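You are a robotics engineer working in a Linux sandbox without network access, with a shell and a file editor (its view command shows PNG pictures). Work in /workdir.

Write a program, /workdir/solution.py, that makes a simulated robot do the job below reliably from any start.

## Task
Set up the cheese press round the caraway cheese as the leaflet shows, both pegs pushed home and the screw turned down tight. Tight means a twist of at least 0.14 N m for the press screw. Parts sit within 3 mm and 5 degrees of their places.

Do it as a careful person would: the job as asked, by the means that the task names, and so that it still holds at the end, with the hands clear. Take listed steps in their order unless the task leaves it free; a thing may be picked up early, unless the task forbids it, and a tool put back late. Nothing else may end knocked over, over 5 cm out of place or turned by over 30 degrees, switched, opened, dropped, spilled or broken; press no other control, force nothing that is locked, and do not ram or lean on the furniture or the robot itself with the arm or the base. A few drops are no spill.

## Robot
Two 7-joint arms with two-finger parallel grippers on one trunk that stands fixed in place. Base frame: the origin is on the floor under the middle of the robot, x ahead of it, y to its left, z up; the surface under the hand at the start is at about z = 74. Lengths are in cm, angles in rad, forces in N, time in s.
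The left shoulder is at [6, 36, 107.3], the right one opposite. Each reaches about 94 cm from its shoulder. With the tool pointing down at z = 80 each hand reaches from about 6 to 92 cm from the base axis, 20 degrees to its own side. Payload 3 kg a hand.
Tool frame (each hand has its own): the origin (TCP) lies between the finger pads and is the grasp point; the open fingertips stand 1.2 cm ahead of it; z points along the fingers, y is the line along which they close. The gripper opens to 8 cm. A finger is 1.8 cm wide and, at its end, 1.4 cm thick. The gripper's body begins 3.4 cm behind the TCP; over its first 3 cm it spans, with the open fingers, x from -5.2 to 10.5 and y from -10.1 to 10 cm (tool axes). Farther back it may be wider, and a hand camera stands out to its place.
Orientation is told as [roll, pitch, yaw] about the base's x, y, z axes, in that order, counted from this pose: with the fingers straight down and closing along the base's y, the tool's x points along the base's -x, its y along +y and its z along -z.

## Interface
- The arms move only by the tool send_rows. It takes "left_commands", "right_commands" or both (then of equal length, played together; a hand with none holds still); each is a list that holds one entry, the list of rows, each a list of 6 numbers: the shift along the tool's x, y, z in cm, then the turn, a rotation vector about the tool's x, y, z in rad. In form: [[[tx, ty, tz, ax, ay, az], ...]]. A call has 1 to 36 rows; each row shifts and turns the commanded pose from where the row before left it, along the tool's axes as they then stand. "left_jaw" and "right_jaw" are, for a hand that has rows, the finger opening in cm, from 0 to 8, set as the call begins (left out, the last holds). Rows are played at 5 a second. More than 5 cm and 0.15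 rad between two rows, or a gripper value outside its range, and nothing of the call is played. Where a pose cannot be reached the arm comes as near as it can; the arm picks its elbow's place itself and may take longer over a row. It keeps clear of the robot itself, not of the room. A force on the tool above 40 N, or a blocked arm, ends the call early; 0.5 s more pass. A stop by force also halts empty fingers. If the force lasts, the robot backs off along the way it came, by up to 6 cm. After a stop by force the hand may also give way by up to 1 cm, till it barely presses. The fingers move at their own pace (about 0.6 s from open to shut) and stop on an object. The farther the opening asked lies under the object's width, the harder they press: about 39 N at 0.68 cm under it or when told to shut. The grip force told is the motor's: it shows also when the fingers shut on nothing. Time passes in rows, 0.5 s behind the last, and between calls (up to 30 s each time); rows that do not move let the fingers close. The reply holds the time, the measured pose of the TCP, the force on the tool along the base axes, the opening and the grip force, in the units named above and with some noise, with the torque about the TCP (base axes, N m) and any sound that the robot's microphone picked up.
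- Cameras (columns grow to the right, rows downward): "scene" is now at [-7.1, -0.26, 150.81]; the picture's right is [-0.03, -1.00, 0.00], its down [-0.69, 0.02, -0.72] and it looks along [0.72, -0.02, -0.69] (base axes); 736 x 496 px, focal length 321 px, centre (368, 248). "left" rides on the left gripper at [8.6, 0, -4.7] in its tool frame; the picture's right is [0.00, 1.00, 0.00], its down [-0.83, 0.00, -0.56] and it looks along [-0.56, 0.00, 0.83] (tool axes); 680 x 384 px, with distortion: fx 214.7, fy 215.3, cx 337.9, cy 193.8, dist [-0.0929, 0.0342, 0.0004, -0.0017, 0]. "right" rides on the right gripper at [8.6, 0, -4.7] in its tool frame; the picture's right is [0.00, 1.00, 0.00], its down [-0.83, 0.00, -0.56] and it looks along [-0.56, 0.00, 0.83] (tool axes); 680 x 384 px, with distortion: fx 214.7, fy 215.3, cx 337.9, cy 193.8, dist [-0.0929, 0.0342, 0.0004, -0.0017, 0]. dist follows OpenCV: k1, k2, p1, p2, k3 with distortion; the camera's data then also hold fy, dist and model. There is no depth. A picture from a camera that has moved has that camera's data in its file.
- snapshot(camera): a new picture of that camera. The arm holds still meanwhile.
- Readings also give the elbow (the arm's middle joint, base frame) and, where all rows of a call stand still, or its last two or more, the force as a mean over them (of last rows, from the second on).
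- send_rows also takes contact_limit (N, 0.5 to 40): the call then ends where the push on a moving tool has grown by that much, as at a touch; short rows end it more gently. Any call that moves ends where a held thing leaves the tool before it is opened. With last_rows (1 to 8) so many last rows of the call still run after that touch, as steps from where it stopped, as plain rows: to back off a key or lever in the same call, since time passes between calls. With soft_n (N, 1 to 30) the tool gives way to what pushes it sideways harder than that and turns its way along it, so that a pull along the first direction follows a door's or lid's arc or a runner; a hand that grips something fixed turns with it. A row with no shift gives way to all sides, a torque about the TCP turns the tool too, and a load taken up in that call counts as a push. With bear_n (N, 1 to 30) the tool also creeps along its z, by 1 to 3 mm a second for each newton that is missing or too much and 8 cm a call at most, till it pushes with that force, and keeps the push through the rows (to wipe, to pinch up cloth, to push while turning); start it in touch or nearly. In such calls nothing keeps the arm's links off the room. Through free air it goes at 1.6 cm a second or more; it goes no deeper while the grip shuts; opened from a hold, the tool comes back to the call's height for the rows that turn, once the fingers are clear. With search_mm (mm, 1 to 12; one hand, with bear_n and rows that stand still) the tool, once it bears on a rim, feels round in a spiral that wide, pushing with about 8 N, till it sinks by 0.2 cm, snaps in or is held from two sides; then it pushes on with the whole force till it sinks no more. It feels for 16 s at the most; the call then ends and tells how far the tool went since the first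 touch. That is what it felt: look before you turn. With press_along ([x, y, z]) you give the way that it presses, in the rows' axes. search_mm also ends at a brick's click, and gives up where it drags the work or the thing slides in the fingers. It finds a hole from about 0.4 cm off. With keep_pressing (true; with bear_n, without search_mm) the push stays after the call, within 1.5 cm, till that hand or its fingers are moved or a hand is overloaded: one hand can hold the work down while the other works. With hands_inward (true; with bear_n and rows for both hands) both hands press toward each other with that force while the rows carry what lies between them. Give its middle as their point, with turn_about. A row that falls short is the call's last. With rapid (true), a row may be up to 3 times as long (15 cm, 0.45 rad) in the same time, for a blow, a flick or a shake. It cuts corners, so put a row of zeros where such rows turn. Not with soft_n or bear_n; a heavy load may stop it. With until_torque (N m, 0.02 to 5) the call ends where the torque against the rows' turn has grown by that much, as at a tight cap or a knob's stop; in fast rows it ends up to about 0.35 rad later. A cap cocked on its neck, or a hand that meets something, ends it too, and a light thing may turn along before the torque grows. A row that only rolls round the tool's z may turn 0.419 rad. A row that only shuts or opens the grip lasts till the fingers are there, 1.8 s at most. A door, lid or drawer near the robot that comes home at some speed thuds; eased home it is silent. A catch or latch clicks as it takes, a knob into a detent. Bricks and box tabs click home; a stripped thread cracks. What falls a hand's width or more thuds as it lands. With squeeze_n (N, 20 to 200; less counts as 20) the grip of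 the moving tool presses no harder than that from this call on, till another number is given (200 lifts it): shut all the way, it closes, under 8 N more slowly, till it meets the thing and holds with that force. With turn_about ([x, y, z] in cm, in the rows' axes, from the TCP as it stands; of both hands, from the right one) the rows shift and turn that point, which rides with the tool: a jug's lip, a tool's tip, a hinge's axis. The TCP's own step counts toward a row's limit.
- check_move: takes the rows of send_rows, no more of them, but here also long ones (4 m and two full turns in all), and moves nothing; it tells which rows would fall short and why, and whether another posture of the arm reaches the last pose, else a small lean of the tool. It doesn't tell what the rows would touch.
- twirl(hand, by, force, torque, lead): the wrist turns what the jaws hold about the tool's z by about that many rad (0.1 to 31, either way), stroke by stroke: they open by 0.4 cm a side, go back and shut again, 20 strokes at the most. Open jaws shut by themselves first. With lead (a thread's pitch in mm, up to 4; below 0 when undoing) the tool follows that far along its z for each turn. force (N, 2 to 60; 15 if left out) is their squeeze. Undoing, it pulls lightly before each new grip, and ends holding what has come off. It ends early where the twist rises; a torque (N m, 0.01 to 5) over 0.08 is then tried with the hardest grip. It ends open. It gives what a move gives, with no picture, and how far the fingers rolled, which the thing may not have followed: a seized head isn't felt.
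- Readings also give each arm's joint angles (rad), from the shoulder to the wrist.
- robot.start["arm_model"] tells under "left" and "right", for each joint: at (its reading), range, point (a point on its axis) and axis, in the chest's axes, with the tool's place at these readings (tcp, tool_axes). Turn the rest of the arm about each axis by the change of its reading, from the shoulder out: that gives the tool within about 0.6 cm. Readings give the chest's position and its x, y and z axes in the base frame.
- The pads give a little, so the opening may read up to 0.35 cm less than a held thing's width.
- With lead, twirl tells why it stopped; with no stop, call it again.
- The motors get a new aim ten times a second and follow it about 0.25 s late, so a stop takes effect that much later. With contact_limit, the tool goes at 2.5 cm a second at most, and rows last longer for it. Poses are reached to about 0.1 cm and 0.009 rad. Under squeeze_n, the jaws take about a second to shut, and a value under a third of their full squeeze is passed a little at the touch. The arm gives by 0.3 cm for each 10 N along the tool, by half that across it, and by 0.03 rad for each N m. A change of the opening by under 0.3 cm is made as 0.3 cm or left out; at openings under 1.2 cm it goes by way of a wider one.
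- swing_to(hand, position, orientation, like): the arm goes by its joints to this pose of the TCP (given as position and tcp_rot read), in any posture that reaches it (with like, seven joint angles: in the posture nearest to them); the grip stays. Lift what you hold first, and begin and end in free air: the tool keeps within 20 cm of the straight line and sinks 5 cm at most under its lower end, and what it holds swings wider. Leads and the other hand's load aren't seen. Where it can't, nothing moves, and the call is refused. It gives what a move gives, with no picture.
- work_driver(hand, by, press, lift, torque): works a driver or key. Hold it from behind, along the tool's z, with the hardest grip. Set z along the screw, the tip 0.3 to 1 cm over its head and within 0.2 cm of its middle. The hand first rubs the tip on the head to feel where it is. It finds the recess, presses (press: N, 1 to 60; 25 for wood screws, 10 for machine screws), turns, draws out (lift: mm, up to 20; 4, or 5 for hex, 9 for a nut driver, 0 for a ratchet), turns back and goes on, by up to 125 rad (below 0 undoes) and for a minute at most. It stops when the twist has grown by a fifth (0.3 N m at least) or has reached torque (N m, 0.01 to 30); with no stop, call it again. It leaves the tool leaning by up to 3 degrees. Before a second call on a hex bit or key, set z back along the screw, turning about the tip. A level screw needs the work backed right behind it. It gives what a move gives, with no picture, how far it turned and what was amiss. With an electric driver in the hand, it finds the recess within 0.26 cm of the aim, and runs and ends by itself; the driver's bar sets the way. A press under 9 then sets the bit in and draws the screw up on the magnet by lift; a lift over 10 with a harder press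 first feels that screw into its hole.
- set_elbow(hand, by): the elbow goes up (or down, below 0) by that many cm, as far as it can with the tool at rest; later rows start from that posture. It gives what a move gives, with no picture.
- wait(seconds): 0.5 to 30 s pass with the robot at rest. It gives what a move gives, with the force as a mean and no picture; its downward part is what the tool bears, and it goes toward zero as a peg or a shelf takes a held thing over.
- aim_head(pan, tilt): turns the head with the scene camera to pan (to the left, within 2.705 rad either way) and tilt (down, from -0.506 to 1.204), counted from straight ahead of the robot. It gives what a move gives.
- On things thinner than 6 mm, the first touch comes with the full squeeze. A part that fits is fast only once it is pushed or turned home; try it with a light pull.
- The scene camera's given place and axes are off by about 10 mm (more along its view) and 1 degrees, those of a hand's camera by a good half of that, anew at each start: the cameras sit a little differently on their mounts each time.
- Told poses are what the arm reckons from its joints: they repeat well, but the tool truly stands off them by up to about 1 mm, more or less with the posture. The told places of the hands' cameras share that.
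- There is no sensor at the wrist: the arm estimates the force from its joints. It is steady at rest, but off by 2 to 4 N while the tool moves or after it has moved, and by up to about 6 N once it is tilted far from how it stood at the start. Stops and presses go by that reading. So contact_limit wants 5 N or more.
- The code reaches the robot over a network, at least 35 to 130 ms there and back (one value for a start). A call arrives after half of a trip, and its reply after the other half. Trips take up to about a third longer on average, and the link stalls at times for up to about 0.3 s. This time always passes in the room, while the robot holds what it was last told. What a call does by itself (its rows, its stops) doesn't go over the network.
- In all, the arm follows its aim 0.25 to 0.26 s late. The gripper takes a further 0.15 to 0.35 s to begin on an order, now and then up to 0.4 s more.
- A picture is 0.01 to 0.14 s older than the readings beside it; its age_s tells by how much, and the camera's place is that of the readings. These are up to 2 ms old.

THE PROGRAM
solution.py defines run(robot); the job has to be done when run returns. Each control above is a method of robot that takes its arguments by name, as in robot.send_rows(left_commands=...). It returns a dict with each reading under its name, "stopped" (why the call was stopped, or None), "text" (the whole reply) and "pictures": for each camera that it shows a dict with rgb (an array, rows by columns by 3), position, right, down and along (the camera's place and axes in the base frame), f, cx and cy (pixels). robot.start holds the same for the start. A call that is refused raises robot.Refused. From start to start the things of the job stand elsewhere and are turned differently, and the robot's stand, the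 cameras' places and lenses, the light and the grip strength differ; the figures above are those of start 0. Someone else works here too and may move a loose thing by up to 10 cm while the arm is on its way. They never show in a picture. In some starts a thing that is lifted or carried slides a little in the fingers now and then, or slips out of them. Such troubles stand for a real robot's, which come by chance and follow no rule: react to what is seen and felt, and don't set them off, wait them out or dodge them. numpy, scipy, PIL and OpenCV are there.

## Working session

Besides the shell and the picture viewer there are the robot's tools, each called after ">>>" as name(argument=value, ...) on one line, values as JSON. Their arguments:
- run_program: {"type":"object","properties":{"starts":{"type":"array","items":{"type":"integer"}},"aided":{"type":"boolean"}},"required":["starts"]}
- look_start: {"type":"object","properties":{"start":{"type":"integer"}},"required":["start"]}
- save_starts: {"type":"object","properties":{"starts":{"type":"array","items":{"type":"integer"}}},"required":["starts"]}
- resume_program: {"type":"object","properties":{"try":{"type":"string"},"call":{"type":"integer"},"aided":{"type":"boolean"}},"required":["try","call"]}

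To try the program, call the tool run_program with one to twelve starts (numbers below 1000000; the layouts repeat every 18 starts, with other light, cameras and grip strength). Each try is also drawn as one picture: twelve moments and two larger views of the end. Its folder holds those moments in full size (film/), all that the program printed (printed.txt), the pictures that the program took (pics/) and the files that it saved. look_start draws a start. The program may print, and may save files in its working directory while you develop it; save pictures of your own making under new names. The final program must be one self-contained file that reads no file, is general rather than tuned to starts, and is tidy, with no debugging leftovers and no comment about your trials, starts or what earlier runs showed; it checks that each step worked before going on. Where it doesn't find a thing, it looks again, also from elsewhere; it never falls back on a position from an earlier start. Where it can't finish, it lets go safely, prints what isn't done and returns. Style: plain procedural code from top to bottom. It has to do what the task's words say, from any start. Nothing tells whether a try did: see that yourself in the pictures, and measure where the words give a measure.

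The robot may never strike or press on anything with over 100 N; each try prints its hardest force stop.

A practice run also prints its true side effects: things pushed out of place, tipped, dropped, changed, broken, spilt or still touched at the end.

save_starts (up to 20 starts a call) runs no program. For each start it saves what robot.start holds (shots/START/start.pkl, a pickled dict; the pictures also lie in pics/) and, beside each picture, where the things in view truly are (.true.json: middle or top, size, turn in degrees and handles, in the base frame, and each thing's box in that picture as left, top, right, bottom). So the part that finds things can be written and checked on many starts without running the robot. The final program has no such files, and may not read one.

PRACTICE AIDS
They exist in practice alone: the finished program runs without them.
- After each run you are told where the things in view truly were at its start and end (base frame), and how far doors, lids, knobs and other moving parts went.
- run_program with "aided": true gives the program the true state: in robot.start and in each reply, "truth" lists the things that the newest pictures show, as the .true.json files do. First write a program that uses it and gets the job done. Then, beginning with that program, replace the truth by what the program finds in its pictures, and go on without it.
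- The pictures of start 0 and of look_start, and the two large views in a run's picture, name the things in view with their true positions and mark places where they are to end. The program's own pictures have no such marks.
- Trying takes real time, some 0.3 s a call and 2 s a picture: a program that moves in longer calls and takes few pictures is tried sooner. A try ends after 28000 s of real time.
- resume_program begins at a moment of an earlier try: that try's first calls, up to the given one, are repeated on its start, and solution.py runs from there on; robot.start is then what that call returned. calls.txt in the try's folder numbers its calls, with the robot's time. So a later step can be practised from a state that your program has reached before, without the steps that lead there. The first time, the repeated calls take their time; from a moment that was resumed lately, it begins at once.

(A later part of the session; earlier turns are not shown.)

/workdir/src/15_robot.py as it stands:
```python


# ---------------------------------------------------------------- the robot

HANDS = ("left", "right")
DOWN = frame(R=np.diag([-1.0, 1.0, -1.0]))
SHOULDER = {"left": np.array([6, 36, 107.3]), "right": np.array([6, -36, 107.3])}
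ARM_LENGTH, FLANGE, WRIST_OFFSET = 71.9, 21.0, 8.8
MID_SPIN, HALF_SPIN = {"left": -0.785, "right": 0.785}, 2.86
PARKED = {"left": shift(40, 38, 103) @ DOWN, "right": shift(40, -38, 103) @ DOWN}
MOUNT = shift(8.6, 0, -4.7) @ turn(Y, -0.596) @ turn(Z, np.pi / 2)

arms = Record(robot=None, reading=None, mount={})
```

>>> run_program(starts=[0,1,2,3,4,5,6,7,8], aided=true)

```text
start 0: the program ran to its end; ended at 49 s after 36 calls; force stops 0; side effects: none; picture: runs/012_start0/film.png
truly, at the start (base frame, cm): whey cup middle [65.0, -28.0, 76.7], turned -90.0 degrees; drain board middle [56.4, 24.5, 76.6], turned -90.0 degrees; press post middle [73.0, -15.5, 81.7], turned -90.0 degrees; press post middle [73.0, -22.0, 81.7], turned -90.0 degrees; caraway cheese middle [65.0, -18.0, 76.9], turned -90.0 degrees; pressing board middle [73.5, 24.5, 76.6], turned -90.0 degrees; press crossbar middle [66.0, 24.5, 76.9], turned -90.0 degrees; press peg middle [55.5, -16.0, 76.8], turned -90.0 degrees; press peg middle [55.5, -23.0, 76.8], turned -90.0 degrees; press screw middle [75.5, -38.1, 75.3], turned 11.0 degrees; cheese press base middle [61.9, 1.0, 78.2], turned -90.0 degrees; dark work board middle [64.0, 1.0, 75.9], turned -90.0 degrees
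truly, at the end (base frame, cm): whey cup middle [65.0, -28.0, 76.7], turned -90.0 degrees; drain board middle [56.4, 24.5, 76.6], turned -90.0 degrees; press post middle [73.0, -15.5, 81.7], turned -90.0 degrees; press post middle [73.0, -22.0, 81.7], turned -90.0 degrees; caraway cheese middle [65.0, -18.0, 76.9], turned -90.0 degrees; pressing board middle [73.5, 24.5, 76.6], turned -90.0 degrees; press crossbar middle [66.0, 24.5, 76.9], turned -90.0 degrees; press peg middle [55.5, -16.0, 76.8], turned -90.0 degrees; press peg middle [55.5, -23.0, 76.8], turned -90.0 degrees; press screw middle [75.5, -38.1, 75.3], turned 11.0 degrees
truly, parts that move: work kitchen light switch turns from 0 (shut) to 14 (open) degrees: 14 at the start, 14 to 14 on the way, 14 at the end; hall light switch turns from 0 (shut) to 14 (open) degrees: 14 at the start, 14 to 14 on the way, 14 at the end
left 0 0 0.95 [50.5  8.7 94.2] True [-0.023, -0.066, 0.097, 0.002, 0.001, 0.001] 20.7 0.0 [0.487, 0.035, 0.065, 2.545, -0.005, 0.209, 0.005]
left 0 -1.2 0.5 [63.8  5.3 95.5] True [0.081, -0.032, -0.108, 0.001, -0.002, -0.006] 13.9 -1.23 [0.375, 0.456, 0.152, 1.737, -0.187, 0.993, -1.127]
left 0 0 0.25 [63.5  0.7 94.1] True [0.06, -0.082, 0.017, -0.007, -0.002, 0.001] 4.9 0.0 [0.571, 0.756, -0.024, 1.234, 0.009, 1.497, -0.005]
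left 0 1.2 0.5 [59.5 -1.6 95.5] True [-0.08, -0.079, 0.027, 0.003, 0.004, -0.004] 8.4 1.23 [0.735, 0.461, -0.166, 1.737, 0.202, 0.99, 1.124]
left 24 1.0 0.5 [62.4 21.1 97.3] True [0.031, 0.029, -0.048, 0.003, 0.002, 0.002] 10.3 1.04 [0.518, 0.246, -0.295, 2.014, 0.194, 0.948, 0.929]
left 24 0 0.3 [65.2 25.1 96. ] True [-0.017, 0.058, -0.063, -0.007, 0.002, 0.001] 12.9 0.0 [0.382, 0.457, -0.234, 1.693, 0.091, 1.304, -0.063]
left 24 -1.0 0.5 [64.  29.9 97.3] True [-0.085, -0.016, -0.019, -0.002, -0.002, -0.001] 20.2 -1.04 [0.265, 0.239, -0.147, 2.016, -0.061, 0.934, -1.021]
right 0 0 0.95 [50.7 -7.  94.2] True [-0.037, -0.082, 0.038, 0.002, 0.002, -0.0] 20.7 -0.0 [0.251, 0.063, 0.314, 2.508, -0.073, 0.222, 0.054]
right 0 1.2 0.5 [63.9 -3.3 95.5] True [0.092, 0.014, -0.067, 0.005, -0.003, 0.001] 12.8 1.23 [0.208, 0.511, 0.382, 1.688, -0.321, 1.023, -1.054]
right 0 0 0.25 [63.5  1.3 94.1] True [-0.014, 0.032, -0.063, 0.001, 0.003, 0.009] 3.9 -0.0 [0.454, 0.82, 0.194, 1.133, -0.129, 1.548, 0.073]
right 0 -1.2 0.5 [59.5  3.5 95.5] True [-0.004, -0.066, 0.014, 0.0, 0.004, -0.004] 8.4 -1.23 [0.562, 0.485, 0.061, 1.689, 0.079, 1.002, 1.194]
right 24 -1.0 0.5 [ 62.2 -19.2  97.3] True [0.03, 0.008, 0.023, -0.005, -0.002, 0.0] 10.3 -1.04 [0.33, 0.248, -0.065, 2.002, 0.124, 0.939, 0.979]
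right 24 0 0.3 [ 65.2 -23.2  96. ] True [-0.046, -0.005, -0.02, -0.005, 0.002, -0.006] 12.5 -0.0 [0.194, 0.461, 0.021, 1.674, -0.005, 1.307, -0.002]
right 24 1.0 0.5 [ 64.1 -28.   97.3] True [-0.037, 0.005, -0.024, 0.007, 0.003, 0.002] 19.8 1.04 [0.059, 0.248, 0.106, 2.0, -0.141, 0.942, -0.963]

start 1: the program ran to its end; ended at 50 s after 36 calls; force stops 0; side effects: none; picture: runs/012_start1/film.png
truly, at the start (base frame, cm): whey cup middle [74.1, -35.4, 76.2], turned 100.0 degrees; drain board middle [61.4, 24.5, 76.6], turned -90.0 degrees; press post middle [78.0, -15.5, 81.7], turned -90.0 degrees; press post middle [78.0, -22.0, 81.7], turned -90.0 degrees; caraway cheese middle [70.0, -18.0, 76.9], turned -90.0 degrees; pressing board middle [78.5, 24.5, 76.6], turned -90.0 degrees; press crossbar middle [71.0, 24.5, 76.9], turned -90.0 degrees; press peg middle [60.5, -16.0, 76.8], turned -90.0 degrees; press peg middle [60.5, -23.0, 76.8], turned -90.0 degrees; press screw middle [78.0, -29.0, 77.8], turned 0.0 degrees; cheese press base middle [66.9, 1.0, 78.2], turned -90.0 degrees; dark work board middle [69.0, 1.0, 75.9], turned -90.0 degrees; cheese press leaflet middle [96.8, -11.0, 87.3], turned -89.0 degrees
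truly, at the end (base frame, cm): whey cup middle [74.1, -35.4, 76.2], turned 100.0 degrees; drain board middle [61.4, 24.5, 76.6], turned -90.0 degrees; press post middle [78.0, -15.5, 81.7], turned -90.0 degrees; press post middle [78.0, -22.0, 81.7], turned -90.0 degrees; caraway cheese middle [70.0, -18.0, 76.9], turned -90.0 degrees; pressing board middle [78.5, 24.5, 76.6], turned -90.0 degrees; press crossbar middle [71.0, 24.5, 76.9], turned -90.0 degrees; press peg middle [60.5, -16.0, 76.8], turned -90.0 degrees; press peg middle [60.5, -23.0, 76.8], turned -90.0 degrees; press screw middle [78.0, -29.0, 77.8], turned 0.0 degrees
left 0 0 0.95 [55.2  8.2 94.2] True [-0.135, -0.038, -0.149, 0.002, -0.002, -0.005] 20.7 0.0 [0.25, 0.14, 0.253, 2.398, -0.098, 0.255, 0.073]
left 0 -1.2 0.5 [68.6  5.3 95.5] True [0.005, -0.012, 0.025, -0.002, -0.0, 0.0] 9.6 -1.23 [0.201, 0.616, 0.349, 1.517, -0.326, 1.093, -1.063]
left 0 0 0.25 [68.1  1.  94.2] True [0.004, -0.033, -0.003, -0.003, -0.004, -0.003] 1.1 0.0 [0.436, 0.97, 0.161, 0.862, -0.122, 1.658, 0.049]
left 0 1.2 0.5 [64.6 -1.8 95.5] True [-0.047, -0.031, -0.05, -0.004, -0.002, -0.002] 8.5 1.23 [0.532, 0.59, 0.023, 1.515, 0.086, 1.072, 1.197]
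left 24 1.0 0.5 [67.4 21.1 97.3] True [0.027, -0.11, 0.093, 0.004, 0.005, 0.005] 10.3 1.04 [0.29, 0.379, -0.08, 1.806, 0.143, 1.009, 0.962]
left 24 0 0.3 [70.2 25.1 96. ] True [-0.011, 0.092, 0.064, -0.003, 0.004, 0.0] 8.1 0.0 [0.148, 0.611, 0.026, 1.433, -0.017, 1.4, 0.009]
left 24 -1.0 0.5 [68.9 29.9 97.3] True [-0.023, 0.029, 0.018, 0.002, 0.004, 0.003] 15.3 -1.04 [-0.007, 0.38, 0.138, 1.805, -0.161, 1.016, -0.958]
right 0 0 0.95 [55.4 -6.5 94.2] True [-0.036, 0.032, -0.047, -0.002, 0.002, -0.001] 20.7 -0.0 [0.195, 0.169, 0.328, 2.361, -0.161, 0.269, 0.117]
right 0 1.2 0.5 [68.7 -3.3 95.5] True [0.079, -0.053, -0.028, 0.005, -0.002, 0.0] 8.6 1.23 [0.178, 0.663, 0.422, 1.459, -0.384, 1.124, -1.038]
right 0 0 0.25 [67.2  0.5 94.4] True [0.03, 0.096, -0.071, -0.002, 0.003, 0.006] 1.1 -0.0 [0.431, 0.988, 0.225, 0.834, -0.169, 1.684, 0.068]
right 0 -1.2 0.5 [64.6  3.7 95.5] True [-0.029, -0.054, 0.052, -0.002, 0.002, -0.002] 8.5 -1.23 [0.501, 0.623, 0.093, 1.47, 0.044, 1.082, 1.216]
right 24 -1.0 0.5 [ 67.3 -19.2  97.3] True [0.002, 0.142, -0.03, 0.0, -0.004, -0.002] 10.3 -1.04 [0.26, 0.389, -0.01, 1.787, 0.099, 1.014, 0.997]
right 24 0 0.3 [ 70.2 -23.2  96. ] True [-0.008, -0.053, -0.05, -0.001, 0.004, -0.004] 7.7 -0.0 [0.126, 0.625, 0.094, 1.408, -0.051, 1.41, 0.024]
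right 24 1.0 0.5 [ 69.1 -27.9  97.3] True [0.006, 0.086, -0.02, 0.005, 0.0, 0.002] 15.0 1.04 [-0.04, 0.389, 0.209, 1.798, -0.194, 1.014, -0.934]

start 2: the program ran to its end; ended at 50 s after 36 calls; force stops 0; side effects: none; picture: runs/012_start2/film.png
truly, at the start (base frame, cm): whey cup middle [73.3, -25.8, 76.1], turned -7.0 degrees; drain board middle [61.4, 34.5, 76.6], turned -90.0 degrees; press post middle [78.0, -5.5, 81.7], turned -90.0 degrees; press post middle [78.0, -12.0, 81.7], turned -90.0 degrees; caraway cheese middle [70.0, -8.0, 76.9], turned -90.0 degrees; pressing board middle [78.5, 34.5, 76.6], turned -90.0 degrees; press crossbar middle [71.0, 34.5, 76.9], turned -90.0 degrees; press peg middle [60.5, -6.0, 76.8], turned -90.0 degrees; press peg middle [60.5, -13.0, 76.8], turned -90.0 degrees; press screw middle [80.7, -17.2, 77.8], turned 137.0 degrees; cheese press base middle [66.9, 11.0, 78.2], turned -90.0 degrees; dark work board middle [69.0, 11.0, 75.9], turned -90.0 degrees
truly, at the end (base frame, cm): whey cup middle [73.3, -25.8, 76.1], turned -7.0 degrees; drain board middle [61.4, 34.5, 76.6], turned -90.0 degrees; press post middle [78.0, -5.5, 81.7], turned -90.0 degrees; press post middle [78.0, -12.0, 81.7], turned -90.0 degrees; caraway cheese middle [70.0, -8.0, 76.9], turned -90.0 degrees; pressing board middle [78.5, 34.5, 76.6], turned -90.0 degrees; press crossbar middle [71.0, 34.5, 76.9], turned -90.0 degrees; press peg middle [60.5, -6.0, 76.8], turned -90.0 degrees; press peg middle [60.5, -13.0, 76.8], turned -90.0 degrees; press screw middle [80.7, -17.2, 77.8], turned 137.0 degrees
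truly, parts that move: work kitchen light switch turns from 0 (shut) to 14 (open) degrees: 14 at the start, 14 to 14 on the way, 14 at the end
left 0 0 0.95 [54.4 16.5 94.2] True [-0.031, 0.013, -0.07, 0.003, -0.002, 0.003] 20.7 0.0 [0.209, 0.03, 0.171, 2.548, -0.005, 0.208, -0.002]
left 0 -1.2 0.5 [68.1 15.4 95.5] True [0.047, -0.015, -0.021, 0.002, 0.002, 0.002] 13.9 -1.23 [0.133, 0.464, 0.239, 1.735, -0.236, 1.0, -1.103]
left 0 0 0.25 [68.5 10.8 94.1] True [-0.046, 0.076, -0.042, 0.004, -0.002, -0.011] 5.0 0.0 [0.33, 0.759, 0.077, 1.23, -0.045, 1.497, 0.033]
left 0 1.2 0.5 [65.   7.8 95.5] True [0.064, 0.026, 0.091, -0.0, -0.002, 0.004] 8.4 1.23 [0.483, 0.452, -0.065, 1.744, 0.141, 0.983, 1.157]
left 24 1.0 0.5 [68.1 30.6 97.3] True [0.022, -0.021, -0.079, -0.003, -0.0, 0.006] 10.3 1.04 [0.241, 0.356, -0.19, 1.843, 0.176, 1.007, 0.941]
left 24 0 0.3 [70.2 35.  96. ] True [-0.063, -0.022, 0.006, 0.004, -0.006, -0.003] 9.0 0.0 [0.075, 0.572, -0.077, 1.496, 0.044, 1.365, -0.023]
left 24 -1.0 0.5 [68.2 39.5 97.3] True [0.008, 0.068, 0.03, -0.0, 0.007, 0.004] 16.2 -1.04 [-0.059, 0.353, 0.026, 1.843, -0.117, 1.0, -0.988]
right 0 0 0.95 [56.3  2.1 94.2] True [-0.068, -0.019, -0.046, -0.001, -0.002, 0.002] 20.7 -0.0 [0.37, 0.305, 0.269, 2.162, -0.202, 0.335, 0.145]
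right 0 1.2 0.5 [69.2  6.8 95.5] True [0.008, -0.002, 0.055, 0.003, -0.0, -0.001] 3.1 1.23 [0.391, 0.888, 0.386, 1.063, -0.403, 1.285, -1.079]
right 0 0 0.25 [62.6  6.9 95.4] True [-0.0, -0.009, -0.085, -0.003, -0.004, 0.002] 1.3 -0.0 [0.534, 0.951, 0.229, 0.874, -0.168, 1.674, 0.066]
right 0 -1.2 0.5 [64.3 13.3 95.5] True [0.031, 0.031, 0.128, 0.007, 0.004, -0.001] 3.1 -1.23 [0.628, 0.867, 0.089, 1.047, 0.024, 1.267, 1.229]
right 24 -1.0 0.5 [66.8 -9.7 97.3] True [0.156, 0.154, -0.086, -0.005, -0.004, 0.002] 10.4 -1.04 [0.375, 0.463, 0.019, 1.672, 0.086, 1.051, 1.009]
right 24 0 0.3 [ 70.2 -13.3  96. ] True [-0.044, -0.099, 0.044, -0.001, 0.001, -0.004] 5.1 -0.0 [0.251, 0.731, 0.129, 1.237, -0.08, 1.477, 0.037]
right 24 1.0 0.5 [ 69.8 -18.2  97.3] True [0.067, 0.021, -0.034, 0.004, 0.002, -0.006] 12.4 1.04 [0.07, 0.476, 0.26, 1.669, -0.232, 1.07, -0.922]

start 3: the program ran to its end; ended at 45 s after 36 calls; force stops 0; side effects: none; picture: runs/012_start3/film.png
truly, at the start (base frame, cm): whey cup middle [65.0, -18.0, 76.7], turned -90.0 degrees; drain board middle [56.4, 34.5, 76.6], turned -90.0 degrees; press post middle [73.0, -5.5, 81.7], turned -90.0 degrees; press post middle [73.0, -12.0, 81.7], turned -90.0 degrees; caraway cheese middle [65.0, -8.0, 76.9], turned -90.0 degrees; pressing board middle [73.5, 34.5, 76.6], turned -90.0 degrees; press crossbar middle [66.0, 34.5, 76.9], turned -90.0 degrees; press peg middle [55.5, -6.0, 76.8], turned -90.0 degrees; press peg middle [55.5, -13.0, 76.8], turned -90.0 degrees; press screw middle [75.0, -24.5, 76.4], turned -3.0 degrees; cheese press base middle [61.9, 11.0, 78.2], turned -90.0 degrees; dark work board middle [64.0, 11.0, 75.9], turned -90.0 degrees
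truly, at the end (base frame, cm): whey cup middle [65.0, -18.0, 76.7], turned -90.0 degrees; drain board middle [56.4, 34.5, 76.6], turned -90.0 degrees; press post middle [73.0, -5.5, 81.7], turned -90.0 degrees; press post middle [73.0, -12.0, 81.7], turned -90.0 degrees; caraway cheese middle [65.0, -8.0, 76.9], turned -90.0 degrees; pressing board middle [73.5, 34.5, 76.6], turned -90.0 degrees; press crossbar middle [66.0, 34.5, 76.9], turned -90.0 degrees; press peg middle [55.5, -6.0, 76.8], turned -90.0 degrees; press peg middle [55.5, -13.0, 76.8], turned -90.0 degrees; press screw middle [75.0, -24.5, 76.4], turned -3.0 degrees; cheese press base middle [61.9, 11.0, 78.2], turned -90.0 degrees
truly, parts that move: work kitchen light switch turns from 0 (shut) to 14 (open) degrees: 14 at the start, 14 to 14 on the way, 14 at the end
left 0 0 0.95 [49.5 16.9 94.2] True [0.104, -0.097, 0.05, 0.009, -0.004, -0.001] 20.7 0.0 [0.265, -0.086, 0.164, 2.698, 0.094, 0.169, -0.072]
left 0 -1.2 0.5 [63.2 15.4 95.5] True [0.092, 0.041, 0.094, 0.005, -0.0, -0.0] 18.4 -1.23 [0.195, 0.332, 0.182, 1.936, -0.187, 0.923, -1.127]
left 0 0 0.25 [63.5 10.8 94.1] True [-0.081, -0.046, -0.023, -0.002, 0.0, -0.003] 9.5 0.0 [0.374, 0.586, 0.051, 1.52, -0.03, 1.381, 0.021]
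left 0 1.2 0.5 [59.9  7.9 95.5] True [-0.05, 0.069, 0.01, 0.004, -0.0, -0.0] 8.4 1.23 [0.524, 0.321, -0.07, 1.946, 0.145, 0.909, 1.154]
left 24 1.0 0.5 [63.1 30.6 97.3] True [0.024, -0.028, -0.109, -0.001, 0.003, 0.005] 10.3 1.05 [0.286, 0.216, -0.222, 2.047, 0.166, 0.939, 0.944]
left 24 0 0.3 [65.2 35.  96. ] True [0.001, -0.004, 0.036, -0.005, -0.003, -0.001] 13.9 0.0 [0.14, 0.415, -0.138, 1.749, 0.049, 1.272, -0.033]
left 24 -1.0 0.5 [63.2 39.5 97.3] True [-0.02, 0.018, -0.012, 0.002, 0.003, -0.001] 21.1 -1.05 [0.021, 0.213, -0.063, 2.047, -0.091, 0.934, -1.0]
right 0 0 0.95 [51.7  1.6 94.2] True [0.058, 0.069, -0.103, -0.001, -0.002, -0.001] 20.7 -0.0 [0.326, 0.211, 0.347, 2.307, -0.206, 0.286, 0.15]
right 0 1.2 0.5 [64.4  6.9 95.5] True [-0.039, -0.079, 0.061, -0.004, 0.0, -0.004] 6.9 1.23 [0.335, 0.74, 0.449, 1.339, -0.419, 1.185, -1.038]
right 0 0 0.25 [60.8  9.2 94.7] True [0.093, 0.014, -0.055, 0.002, -0.004, 0.005] 1.3 0.0 [0.559, 0.953, 0.26, 0.894, -0.194, 1.658, 0.08]
right 0 -1.2 0.5 [59.2 13.1 95.5] True [-0.049, 0.026, 0.06, -0.003, 0.004, 0.001] 6.9 -1.23 [0.632, 0.688, 0.126, 1.363, 0.017, 1.124, 1.232]
right 24 -1.0 0.5 [61.7 -9.9 97.3] True [0.001, 0.053, -0.01, -0.001, -0.003, -0.008] 10.3 -1.04 [0.384, 0.328, 0.038, 1.881, 0.084, 0.979, 1.0]
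right 24 0 0.3 [ 65.2 -13.3  96. ] True [0.025, -0.045, -0.071, 0.002, 0.006, 0.001] 9.7 -0.0 [0.26, 0.557, 0.133, 1.524, -0.068, 1.368, 0.042]
right 24 1.0 0.5 [ 64.9 -18.2  97.3] True [-0.038, 0.067, 0.076, 0.004, -0.0, -0.001] 17.0 1.04 [0.091, 0.337, 0.243, 1.883, -0.197, 0.986, -0.93]

start 4: the program ran to its end; ended at 45 s after 36 calls; force stops 0; side effects: none; picture: runs/012_start4/film.png
truly, at the start (base frame, cm): whey cup middle [79.7, -28.1, 75.5], turned 123.0 degrees; drain board middle [66.4, 34.5, 76.6], turned -90.0 degrees; press post middle [83.0, -5.5, 81.7], turned -90.0 degrees; press post middle [83.0, -12.0, 81.7], turned -90.0 degrees; caraway cheese middle [75.0, -8.0, 76.9], turned -90.0 degrees; pressing board middle [83.5, 34.5, 76.6], turned -90.0 degrees; press crossbar middle [76.0, 34.5, 76.9], turned -90.0 degrees; press peg middle [65.5, -6.0, 76.8], turned -90.0 degrees; press peg middle [65.5, -13.0, 76.8], turned -90.0 degrees; press screw middle [76.2, -21.4, 76.5], turned -86.0 degrees; cheese press base middle [71.9, 11.0, 78.2], turned -90.0 degrees; dark work board middle [74.0, 11.0, 75.9], turned -90.0 degrees
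truly, at the end (base frame, cm): whey cup middle [79.7, -28.1, 75.5], turned 123.0 degrees; drain board middle [66.4, 34.5, 76.6], turned -90.0 degrees; press post middle [83.0, -5.5, 81.7], turned -90.0 degrees; press post middle [83.0, -12.0, 81.7], turned -90.0 degrees; caraway cheese middle [75.0, -8.0, 76.9], turned -90.0 degrees; pressing board middle [83.5, 34.5, 76.6], turned -90.0 degrees; press crossbar middle [76.0, 34.5, 76.9], turned -90.0 degrees; press peg middle [65.5, -6.0, 76.8], turned -90.0 degrees; press peg middle [65.5, -13.0, 76.8], turned -90.0 degrees; press screw middle [76.2, -21.4, 76.5], turned -86.0 degrees
truly, parts that move: work kitchen light switch turns from 0 (shut) to 14 (open) degrees: 14 at the start, 14 to 14 on the way, 14 at the end; hall light switch turns from 0 (shut) to 14 (open) degrees: 14 at the start, 14 to 14 on the way, 14 at the end
left 0 0 0.95 [59.2 16.1 94.2] True [-0.07, -0.056, 0.051, 0.002, -0.006, 0.001] 20.7 0.0 [0.154, 0.148, 0.195, 2.389, -0.086, 0.248, 0.063]
left 0 -1.2 0.5 [72.9 15.4 95.5] True [-0.035, 0.019, 0.001, 0.007, -0.003, 0.005] 9.3 -1.23 [0.082, 0.625, 0.304, 1.489, -0.293, 1.107, -1.089]
left 0 0 0.25 [72.6 11.1 94.3] True [-0.011, 0.055, 0.034, -0.002, -0.008, -0.008] 1.3 0.0 [0.297, 0.953, 0.12, 0.892, -0.093, 1.642, 0.042]
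left 0 1.2 0.5 [70.1  7.7 95.5] True [0.006, -0.032, 0.035, -0.007, 0.002, -0.0] 8.5 1.23 [0.414, 0.604, -0.023, 1.496, 0.115, 1.084, 1.182]
left 24 1.0 0.5 [73.1 30.6 97.3] True [0.027, -0.018, 0.093, 0.002, 0.005, 0.005] 10.4 1.04 [0.162, 0.503, -0.122, 1.614, 0.168, 1.082, 0.953]
left 24 0 0.3 [75.2 35.  96. ] True [-0.011, 0.109, -0.124, 0.003, -0.003, 0.003] 4.1 0.0 [0.012, 0.77, 0.002, 1.159, 0.0, 1.504, -0.005]
left 24 -1.0 0.5 [73.2 39.5 97.3] True [-0.052, -0.049, -0.026, -0.001, 0.007, -0.004] 11.3 -1.04 [-0.129, 0.501, 0.12, 1.613, -0.166, 1.086, -0.953]
right 0 0 0.95 [61.   2.6 94.2] True [-0.03, -0.123, -0.05, 0.004, -0.0, -0.003] 20.2 -0.0 [0.311, 0.412, 0.3, 1.998, -0.276, 0.405, 0.188]
right 0 1.2 0.5 [71.9  5.5 95.9] True [0.016, -0.04, 0.089, -0.005, -0.003, 0.002] 1.5 1.22 [0.382, 1.002, 0.417, 0.855, -0.44, 1.388, -1.093]
right 0 0 0.25 [64.2  4.8 95.9] True [0.027, 0.082, 0.013, 0.002, -0.004, 0.003] 1.1 -0.0 [0.478, 0.96, 0.278, 0.855, -0.208, 1.691, 0.082]
right 0 -1.2 0.5 [67.4 11.9 95.9] True [-0.125, 0.008, -0.065, -0.004, -0.002, 0.004] 1.5 -1.22 [0.571, 0.953, 0.136, 0.888, -0.021, 1.332, 1.248]
right 24 -1.0 0.5 [71.9 -9.6 97.3] True [0.017, 0.068, 0.082, 0.005, 0.005, -0.004] 7.7 -1.04 [0.298, 0.632, 0.084, 1.401, 0.038, 1.166, 1.03]
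right 24 0 0.3 [ 74.3 -13.6  96.2] True [-0.001, 0.021, -0.076, 0.001, -0.001, -0.003] 1.4 -0.0 [0.225, 0.932, 0.185, 0.885, -0.138, 1.63, 0.049]
right 24 1.0 0.5 [ 74.7 -18.1  97.3] True [0.009, 0.048, -0.01, 0.005, 0.003, 0.004] 7.7 1.04 [0.005, 0.651, 0.363, 1.41, -0.33, 1.182, -0.874]

start 5: the program ran to its end; ended at 49 s after 36 calls; force stops 0; side effects: none; picture: runs/012_start5/film.png
truly, at the start (base frame, cm): whey cup middle [75.0, -18.0, 76.7], turned -90.0 degrees; drain board middle [66.4, 34.5, 76.6], turned -90.0 degrees; press post middle [83.0, -5.5, 81.7], turned -90.0 degrees; press post middle [83.0, -12.0, 81.7], turned -90.0 degrees; caraway cheese middle [75.0, -8.0, 76.9], turned -90.0 degrees; pressing board middle [83.5, 34.5, 76.6], turned -90.0 degrees; press crossbar middle [76.0, 34.5, 76.9], turned -90.0 degrees; press peg middle [65.5, -6.0, 76.8], turned -90.0 degrees; press peg middle [65.5, -13.0, 76.8], turned -90.0 degrees; press screw middle [82.9, -31.0, 76.6], turned -77.0 degrees; cheese press base middle [71.9, 11.0, 78.2], turned -90.0 degrees; dark work board middle [74.0, 11.0, 75.9], turned -90.0 degrees
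truly, at the end (base frame, cm): whey cup middle [75.0, -18.0, 76.7], turned -90.0 degrees; drain board middle [66.4, 34.5, 76.6], turned -90.0 degrees; press post middle [83.0, -5.5, 81.7], turned -90.0 degrees; press post middle [83.0, -12.0, 81.7], turned -90.0 degrees; caraway cheese middle [75.0, -8.0, 76.9], turned -90.0 degrees; pressing board middle [83.5, 34.5, 76.6], turned -90.0 degrees; press crossbar middle [76.0, 34.5, 76.9], turned -90.0 degrees; press peg middle [65.5, -6.0, 76.8], turned -90.0 degrees; press peg middle [65.5, -13.0, 76.8], turned -90.0 degrees; press screw middle [82.9, -31.0, 76.6], turned -77.0 degrees
truly, parts that move: work kitchen light switch turns from 0 (shut) to 14 (open) degrees: 14 at the start, 14 to 14 on the way, 14 at the end; hall light switch turns from 0 (shut) to 14 (open) degrees: 14 at the start, 14 to 14 on the way, 14 at the end
left 0 0 0.95 [59.2 16.1 94.2] True [-0.136, -0.129, 0.043, -0.004, 0.0, -0.003] 20.7 0.0 [0.145, 0.15, 0.202, 2.384, -0.11, 0.258, 0.087]
left 0 -1.2 0.5 [72.9 15.4 95.5] True [0.031, -0.01, -0.053, -0.0, 0.0, 0.002] 9.3 -1.23 [0.073, 0.62, 0.312, 1.499, -0.304, 1.1, -1.079]
left 0 0 0.25 [72.6 11.1 94.3] True [0.065, -0.073, -0.098, -0.001, -0.002, 0.004] 1.3 0.0 [0.291, 0.956, 0.131, 0.88, -0.098, 1.655, 0.035]
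left 0 1.2 0.5 [70.1  7.7 95.5] True [-0.03, 0.029, 0.002, -0.005, 0.003, -0.0] 8.5 1.23 [0.403, 0.602, -0.012, 1.497, 0.112, 1.082, 1.182]
left 24 1.0 0.5 [73.1 30.6 97.3] True [-0.031, -0.051, 0.097, 0.007, 0.002, -0.0] 10.4 1.04 [0.155, 0.501, -0.113, 1.618, 0.162, 1.075, 0.96]
left 24 0 0.3 [75.2 35.  96. ] True [0.059, 0.058, -0.082, 0.001, -0.001, 0.005] 4.1 0.0 [0.009, 0.768, 0.009, 1.164, -0.007, 1.504, -0.003]
left 24 -1.0 0.5 [73.2 39.5 97.3] True [0.01, -0.029, 0.061, -0.002, 0.009, -0.003] 11.3 -1.04 [-0.138, 0.504, 0.127, 1.611, -0.171, 1.087, -0.949]
right 0 0 0.95 [61.   2.6 94.2] True [0.029, 0.044, 0.025, 0.004, 0.005, 0.001] 20.2 -0.0 [0.363, 0.407, 0.25, 2.0, -0.229, 0.405, 0.161]
right 0 1.2 0.5 [71.9  5.5 95.9] True [-0.028, -0.074, -0.016, 0.003, -0.002, -0.005] 1.5 1.22 [0.398, 0.984, 0.375, 0.873, -0.407, 1.37, -1.107]
right 0 0 0.25 [64.2  4.8 95.9] True [0.022, 0.096, 0.032, -0.006, -0.0, 0.003] 1.1 -0.0 [0.496, 0.96, 0.237, 0.85, -0.171, 1.693, 0.068]
right 0 -1.2 0.5 [67.4 11.9 95.9] True [-0.052, 0.039, 0.012, 0.004, -0.003, 0.003] 1.5 -1.22 [0.593, 0.96, 0.096, 0.874, 0.007, 1.344, 1.239]
right 24 -1.0 0.5 [71.9 -9.6 97.3] True [-0.001, 0.037, 0.01, -0.011, 0.0, -0.01] 7.7 -1.04 [0.326, 0.62, 0.044, 1.422, 0.07, 1.141, 1.005]
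right 24 0 0.3 [ 74.3 -13.6  96.2] True [0.014, -0.055, -0.04, 0.002, 0.008, 0.001] 1.4 -0.0 [0.244, 0.942, 0.147, 0.86, -0.112, 1.648, 0.042]
right 24 1.0 0.5 [ 74.7 -18.1  97.3] True [-0.009, -0.032, 0.069, 0.003, -0.002, 0.001] 7.7 1.04 [0.061, 0.641, 0.283, 1.412, -0.272, 1.171, -0.908]

start 6: the program ran to its end; ended at 49 s after 36 calls; force stops 0; side effects: none; picture: runs/012_start6/film.png
truly, at the start (base frame, cm): whey cup middle [75.0, -28.0, 76.7], turned -90.0 degrees; drain board middle [66.4, 24.5, 76.6], turned -90.0 degrees; press post middle [83.0, -15.5, 81.7], turned -90.0 degrees; press post middle [83.0, -22.0, 81.7], turned -90.0 degrees; caraway cheese middle [75.0, -18.0, 76.9], turned -90.0 degrees; pressing board middle [83.5, 24.5, 76.6], turned -90.0 degrees; press crossbar middle [76.0, 24.5, 76.9], turned -90.0 degrees; press peg middle [65.5, -16.0, 76.8], turned -90.0 degrees; press peg middle [65.5, -23.0, 76.8], turned -90.0 degrees; press screw middle [85.3, -36.1, 75.3], turned 55.0 degrees; cheese press base middle [71.9, 1.0, 78.2], turned -90.0 degrees; dark work board middle [74.0, 1.0, 75.9], turned -90.0 degrees
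truly, at the end (base frame, cm): whey cup middle [75.0, -28.0, 76.7], turned -90.0 degrees; drain board middle [66.4, 24.5, 76.6], turned -90.0 degrees; press post middle [83.0, -15.5, 81.7], turned -90.0 degrees; press post middle [83.0, -22.0, 81.7], turned -90.0 degrees; caraway cheese middle [75.0, -18.0, 76.9], turned -90.0 degrees; pressing board middle [83.5, 24.5, 76.6], turned -90.0 degrees; press crossbar middle [76.0, 24.5, 76.9], turned -90.0 degrees; press peg middle [65.5, -16.0, 76.8], turned -90.0 degrees; press peg middle [65.5, -23.0, 76.8], turned -90.0 degrees; press screw middle [85.3, -36.1, 75.3], turned 55.0 degrees
truly, parts that move: work kitchen light switch turns from 0 (shut) to 14 (open) degrees: 14 at the start, 14 to 14 on the way, 14 at the end
left 0 0 0.95 [60.   7.8 94.2] True [-0.063, 0.079, -0.176, 0.002, -0.002, -0.001] 20.7 0.0 [0.201, 0.248, 0.267, 2.243, -0.173, 0.307, 0.124]
left 0 -1.2 0.5 [73.5  5.3 95.5] True [0.008, 0.038, 0.086, 0.001, -0.002, -0.002] 5.3 -1.23 [0.192, 0.791, 0.38, 1.232, -0.379, 1.216, -1.065]
left 0 0 0.25 [69.1  3.  95. ] True [-0.012, -0.005, -0.08, 0.001, -0.007, -0.003] 1.1 0.0 [0.38, 0.965, 0.206, 0.857, -0.154, 1.67, 0.061]
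left 0 1.2 0.5 [69.7 -1.9 95.5] True [0.023, 0.025, 0.107, -0.002, 0.0, -0.0] 5.3 1.23 [0.471, 0.752, 0.065, 1.248, 0.051, 1.176, 1.218]
left 24 1.0 0.5 [72.5 21.  97.3] True [-0.099, 0.051, -0.05, 0.002, 0.005, 0.003] 10.4 1.04 [0.216, 0.527, -0.021, 1.569, 0.11, 1.098, 0.988]
left 24 0 0.3 [75.2 25.1 96. ] True [0.005, -0.022, 0.048, -0.001, 0.004, 0.003] 3.2 0.0 [0.099, 0.82, 0.094, 1.079, -0.065, 1.546, 0.026]
left 24 -1.0 0.5 [73.9 29.9 97.3] True [-0.002, -0.022, -0.031, -0.007, 0.003, -0.001] 10.5 -1.04 [-0.07, 0.532, 0.222, 1.574, -0.225, 1.103, -0.923]
right 0 0 0.95 [60.1 -6.1 94.2] True [0.084, -0.043, -0.028, 0.003, -0.002, 0.002] 20.7 -0.0 [0.201, 0.274, 0.29, 2.211, -0.213, 0.316, 0.155]
right 0 1.2 0.5 [73.6 -3.3 95.5] True [-0.062, 0.063, -0.042, -0.005, -0.005, -0.004] 4.3 1.23 [0.215, 0.836, 0.407, 1.157, -0.401, 1.257, -1.068]
right 0 0 0.25 [68.3 -1.6 95.1] True [-0.036, -0.032, 0.058, 0.004, -0.002, 0.003] 1.1 0.0 [0.394, 0.974, 0.23, 0.846, -0.178, 1.682, 0.068]
right 0 -1.2 0.5 [69.7  3.8 95.5] True [0.012, 0.088, -0.095, 0.005, -0.004, 0.001] 4.3 -1.23 [0.482, 0.801, 0.091, 1.159, 0.023, 1.218, 1.234]
right 24 -1.0 0.5 [ 72.4 -19.1  97.3] True [-0.109, -0.042, 0.22, -0.005, 0.007, 0.001] 10.2 -1.04 [0.215, 0.538, 0.014, 1.559, 0.094, 1.094, 0.997]
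right 24 0 0.3 [ 75.2 -23.2  96. ] True [0.066, 0.006, -0.132, 0.006, -0.001, -0.003] 2.9 -0.0 [0.112, 0.831, 0.122, 1.058, -0.089, 1.552, 0.037]
right 24 1.0 0.5 [ 74.  -27.9  97.3] True [-0.014, 0.017, 0.099, -0.0, 0.005, 0.001] 10.2 1.04 [-0.098, 0.559, 0.293, 1.548, -0.265, 1.122, -0.901]

start 7: the program ran to its end; ended at 51 s after 36 calls; force stops 0; side effects: none; picture: runs/012_start7/film.png
truly, at the start (base frame, cm): whey cup middle [65.0, -13.0, 76.7], turned -90.0 degrees; drain board middle [56.4, 39.5, 76.6], turned -90.0 degrees; press post middle [73.0, -0.5, 81.7], turned -90.0 degrees; press post middle [73.0, -7.0, 81.7], turned -90.0 degrees; caraway cheese middle [65.0, -3.0, 76.9], turned -90.0 degrees; pressing board middle [73.5, 39.5, 76.6], turned -90.0 degrees; press crossbar middle [66.0, 39.5, 76.9], turned -90.0 degrees; press peg middle [55.5, -1.0, 76.8], turned -90.0 degrees; press peg middle [55.5, -8.0, 76.8], turned -90.0 degrees; press screw middle [72.1, -21.4, 75.3], turned -4.0 degrees; cheese press base middle [61.9, 16.0, 78.2], turned -90.0 degrees; dark work board middle [64.0, 16.0, 75.9], turned -90.0 degrees
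truly, at the end (base frame, cm): whey cup middle [65.0, -13.0, 76.7], turned -90.0 degrees; drain board middle [56.4, 39.5, 76.6], turned -90.0 degrees; press post middle [73.0, -0.5, 81.7], turned -90.0 degrees; press post middle [73.0, -7.0, 81.7], turned -90.0 degrees; caraway cheese middle [65.0, -3.0, 76.9], turned -90.0 degrees; pressing board middle [73.5, 39.5, 76.6], turned -90.0 degrees; press crossbar middle [66.0, 39.5, 76.9], turned -90.0 degrees; press peg middle [55.5, -1.0, 76.8], turned -90.0 degrees; press peg middle [55.5, -8.0, 76.8], turned -90.0 degrees; press screw middle [72.1, -21.4, 75.3], turned -4.0 degrees; cheese press base middle [61.9, 16.0, 78.2], turned -90.0 degrees; dark work board middle [64.0, 16.0, 75.9], turned -90.0 degrees
truly, parts that move: work kitchen light switch turns from 0 (shut) to 14 (open) degrees: 14 at the start, 14 to 14 on the way, 14 at the end
left 0 0 0.95 [49.1 20.9 94.2] True [0.058, 0.079, 0.099, 0.001, -0.0, -0.005] 20.7 0.0 [0.209, -0.133, 0.143, 2.754, 0.087, 0.164, -0.061]
left 0 -1.2 0.5 [62.9 20.4 95.5] True [-0.03, -0.006, -0.029, -0.0, -0.003, 0.004] 20.2 -1.24 [0.159, 0.276, 0.138, 2.014, -0.162, 0.89, -1.145]
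left 0 0 0.25 [63.5 15.8 94.1] True [-0.046, -0.095, -0.01, -0.0, 0.003, -0.005] 11.3 0.0 [0.319, 0.529, 0.023, 1.614, -0.01, 1.349, 0.012]
left 0 1.2 0.5 [60.2 12.7 95.5] True [-0.055, 0.126, -0.051, 0.005, -0.002, -0.003] 8.4 1.24 [0.469, 0.267, -0.089, 2.025, 0.148, 0.88, 1.152]
left 24 1.0 0.5 [63.4 35.3 97.3] True [-0.006, -0.144, 0.039, -0.001, 0.003, 0.009] 10.3 1.05 [0.227, 0.227, -0.246, 2.037, 0.175, 0.942, 0.935]
left 24 0 0.3 [65.2 39.9 96. ] True [-0.005, 0.034, -0.049, -0.004, 0.004, 0.002] 13.8 0.0 [0.073, 0.428, -0.159, 1.733, 0.059, 1.288, -0.044]
left 24 -1.0 0.5 [62.8 44.3 97.3] True [0.011, -0.073, 0.051, -0.002, -0.005, -0.003] 21.0 -1.05 [-0.042, 0.211, -0.086, 2.054, -0.079, 0.92, -1.007]
right 0 0 0.95 [52.1  6.1 94.2] True [-0.098, 0.072, -0.057, -0.004, -0.004, -0.0] 20.7 -0.0 [0.466, 0.288, 0.265, 2.185, -0.188, 0.323, 0.134]
right 0 1.2 0.5 [64.6 11.9 95.5] True [-0.038, -0.06, -0.059, -0.002, 0.003, 0.003] 3.7 1.23 [0.478, 0.862, 0.379, 1.101, -0.394, 1.276, -1.073]
right 0 0 0.25 [58.3 11.7 95.3] True [0.094, -0.069, 0.062, -0.002, -0.006, -0.0] 1.4 0.0 [0.621, 0.93, 0.223, 0.916, -0.161, 1.651, 0.063]
right 0 -1.2 0.5 [59.1 17.9 95.5] True [0.08, 0.05, 0.113, 0.002, -0.002, -0.001] 3.7 -1.23 [0.724, 0.827, 0.08, 1.117, 0.031, 1.23, 1.229]
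right 24 -1.0 0.5 [61.5 -5.2 97.3] True [0.007, 0.092, 0.01, -0.0, 0.0, 0.001] 10.3 -1.04 [0.476, 0.386, 0.012, 1.792, 0.093, 1.012, 1.002]
right 24 0 0.3 [65.2 -8.4 96. ] True [0.069, -0.095, -0.037, 0.002, 0.002, -0.001] 7.8 -0.0 [0.347, 0.62, 0.117, 1.421, -0.066, 1.405, 0.037]
right 24 1.0 0.5 [ 65.3 -13.3  97.3] True [-0.046, -0.095, -0.035, 0.0, 0.002, -0.003] 15.1 1.04 [0.173, 0.396, 0.239, 1.787, -0.206, 1.028, -0.93]

start 8: the program ran to its end; ended at 49 s after 36 calls; force stops 0; side effects: none; picture: runs/012_start8/film.png
truly, at the start (base frame, cm): whey cup middle [74.1, -33.8, 75.5], turned -73.0 degrees; drain board middle [61.4, 29.5, 76.6], turned -90.0 degrees; press post middle [78.0, -10.5, 81.7], turned -90.0 degrees; press post middle [78.0, -17.0, 81.7], turned -90.0 degrees; caraway cheese middle [70.0, -13.0, 76.9], turned -90.0 degrees; pressing board middle [78.5, 29.5, 76.6], turned -90.0 degrees; press crossbar middle [71.0, 29.5, 76.9], turned -90.0 degrees; press peg middle [60.5, -11.0, 76.8], turned -90.0 degrees; press peg middle [60.5, -18.0, 76.8], turned -90.0 degrees; press screw middle [78.0, -24.0, 77.8], turned 0.0 degrees; cheese press base middle [66.9, 6.0, 78.2], turned -90.0 degrees; dark work board middle [69.0, 6.0, 75.9], turned -90.0 degrees
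truly, at the end (base frame, cm): whey cup middle [74.1, -33.8, 75.5], turned -73.0 degrees; drain board middle [61.4, 29.5, 76.6], turned -90.0 degrees; press post middle [78.0, -10.5, 81.7], turned -90.0 degrees; press post middle [78.0, -17.0, 81.7], turned -90.0 degrees; caraway cheese middle [70.0, -13.0, 76.9], turned -90.0 degrees; pressing board middle [78.5, 29.5, 76.6], turned -90.0 degrees; press crossbar middle [71.0, 29.5, 76.9], turned -90.0 degrees; press peg middle [60.5, -11.0, 76.8], turned -90.0 degrees; press peg middle [60.5, -18.0, 76.8], turned -90.0 degrees; press screw middle [78.0, -24.0, 77.8], turned 0.0 degrees
left 0 0 0.95 [54.8 12.4 94.2] True [0.159, 0.037, -0.045, 0.001, -0.001, -0.003] 20.7 0.0 [0.309, 0.077, 0.136, 2.485, -0.035, 0.225, 0.028]
left 0 -1.2 0.5 [68.3 10.3 95.5] True [0.098, -0.005, 0.014, 0.001, 0.002, 0.004] 11.9 -1.23 [0.216, 0.527, 0.23, 1.637, -0.241, 1.037, -1.108]
left 0 0 0.25 [68.5  5.8 94.1] True [-0.002, -0.137, -0.016, 0.005, 0.003, -0.003] 3.0 0.0 [0.412, 0.859, 0.066, 1.056, -0.042, 1.576, 0.024]
left 0 1.2 0.5 [64.8  3.  95.5] True [-0.161, 0.011, 0.019, 0.002, -0.002, -0.005] 8.4 1.23 [0.585, 0.515, -0.115, 1.644, 0.173, 1.021, 1.145]
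left 24 1.0 0.5 [67.7 25.8 97.3] True [0.098, -0.111, -0.051, 0.003, 0.002, 0.008] 10.3 1.04 [0.353, 0.367, -0.229, 1.834, 0.197, 1.007, 0.927]
left 24 0 0.3 [70.2 30.1 96. ] True [0.002, 0.083, 0.037, -0.002, 0.002, -0.003] 8.7 0.0 [0.178, 0.588, -0.112, 1.473, 0.054, 1.384, -0.031]
left 24 -1.0 0.5 [68.6 34.7 97.3] True [0.065, -0.04, -0.064, -0.001, 0.002, 0.008] 16.0 -1.04 [0.044, 0.354, -0.003, 1.838, -0.099, 0.998, -1.004]
right 0 0 0.95 [55.8 -2.2 94.2] True [0.024, -0.063, -0.038, 0.0, -0.0, 0.0] 20.7 -0.0 [0.279, 0.234, 0.3, 2.271, -0.192, 0.298, 0.138]
right 0 1.2 0.5 [69.   1.8 95.5] True [0.009, 0.035, 0.086, -0.007, 0.002, -0.004] 6.0 1.23 [0.278, 0.77, 0.412, 1.278, -0.398, 1.21, -1.056]
right 0 0 0.25 [64.8  3.8 94.9] True [-0.042, -0.044, -0.036, -0.004, -0.007, 0.001] 1.3 -0.0 [0.476, 0.951, 0.234, 0.888, -0.169, 1.655, 0.068]
right 0 -1.2 0.5 [64.4  8.5 95.5] True [0.012, 0.022, -0.004, 0.006, 0.0, 0.004] 6.0 -1.23 [0.567, 0.73, 0.091, 1.286, 0.031, 1.164, 1.232]
right 24 -1.0 0.5 [ 67.  -14.5  97.3] True [-0.036, -0.074, 0.097, -0.007, 0.004, -0.004] 10.3 -1.04 [0.311, 0.419, 0.007, 1.747, 0.101, 1.023, 0.988]
right 24 0 0.3 [ 70.2 -18.2  96. ] True [-0.131, -0.017, -0.046, 0.007, 0.001, -0.001] 6.6 -0.0 [0.192, 0.67, 0.112, 1.333, -0.07, 1.438, 0.038]
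right 24 1.0 0.5 [ 69.4 -23.1  97.3] True [-0.038, 0.051, -0.044, 0.0, -0.002, -0.001] 13.9 1.04 [0.012, 0.429, 0.237, 1.738, -0.206, 1.042, -0.929]
```

```bash
cd /workdir && sed -i '/print(h,y,az/d' /tmp/rec.py && cat src/10_geom.py src/15_robot.py src/40_motion.py /tmp/rec.py > solution.py
```

```text
(no output)
```

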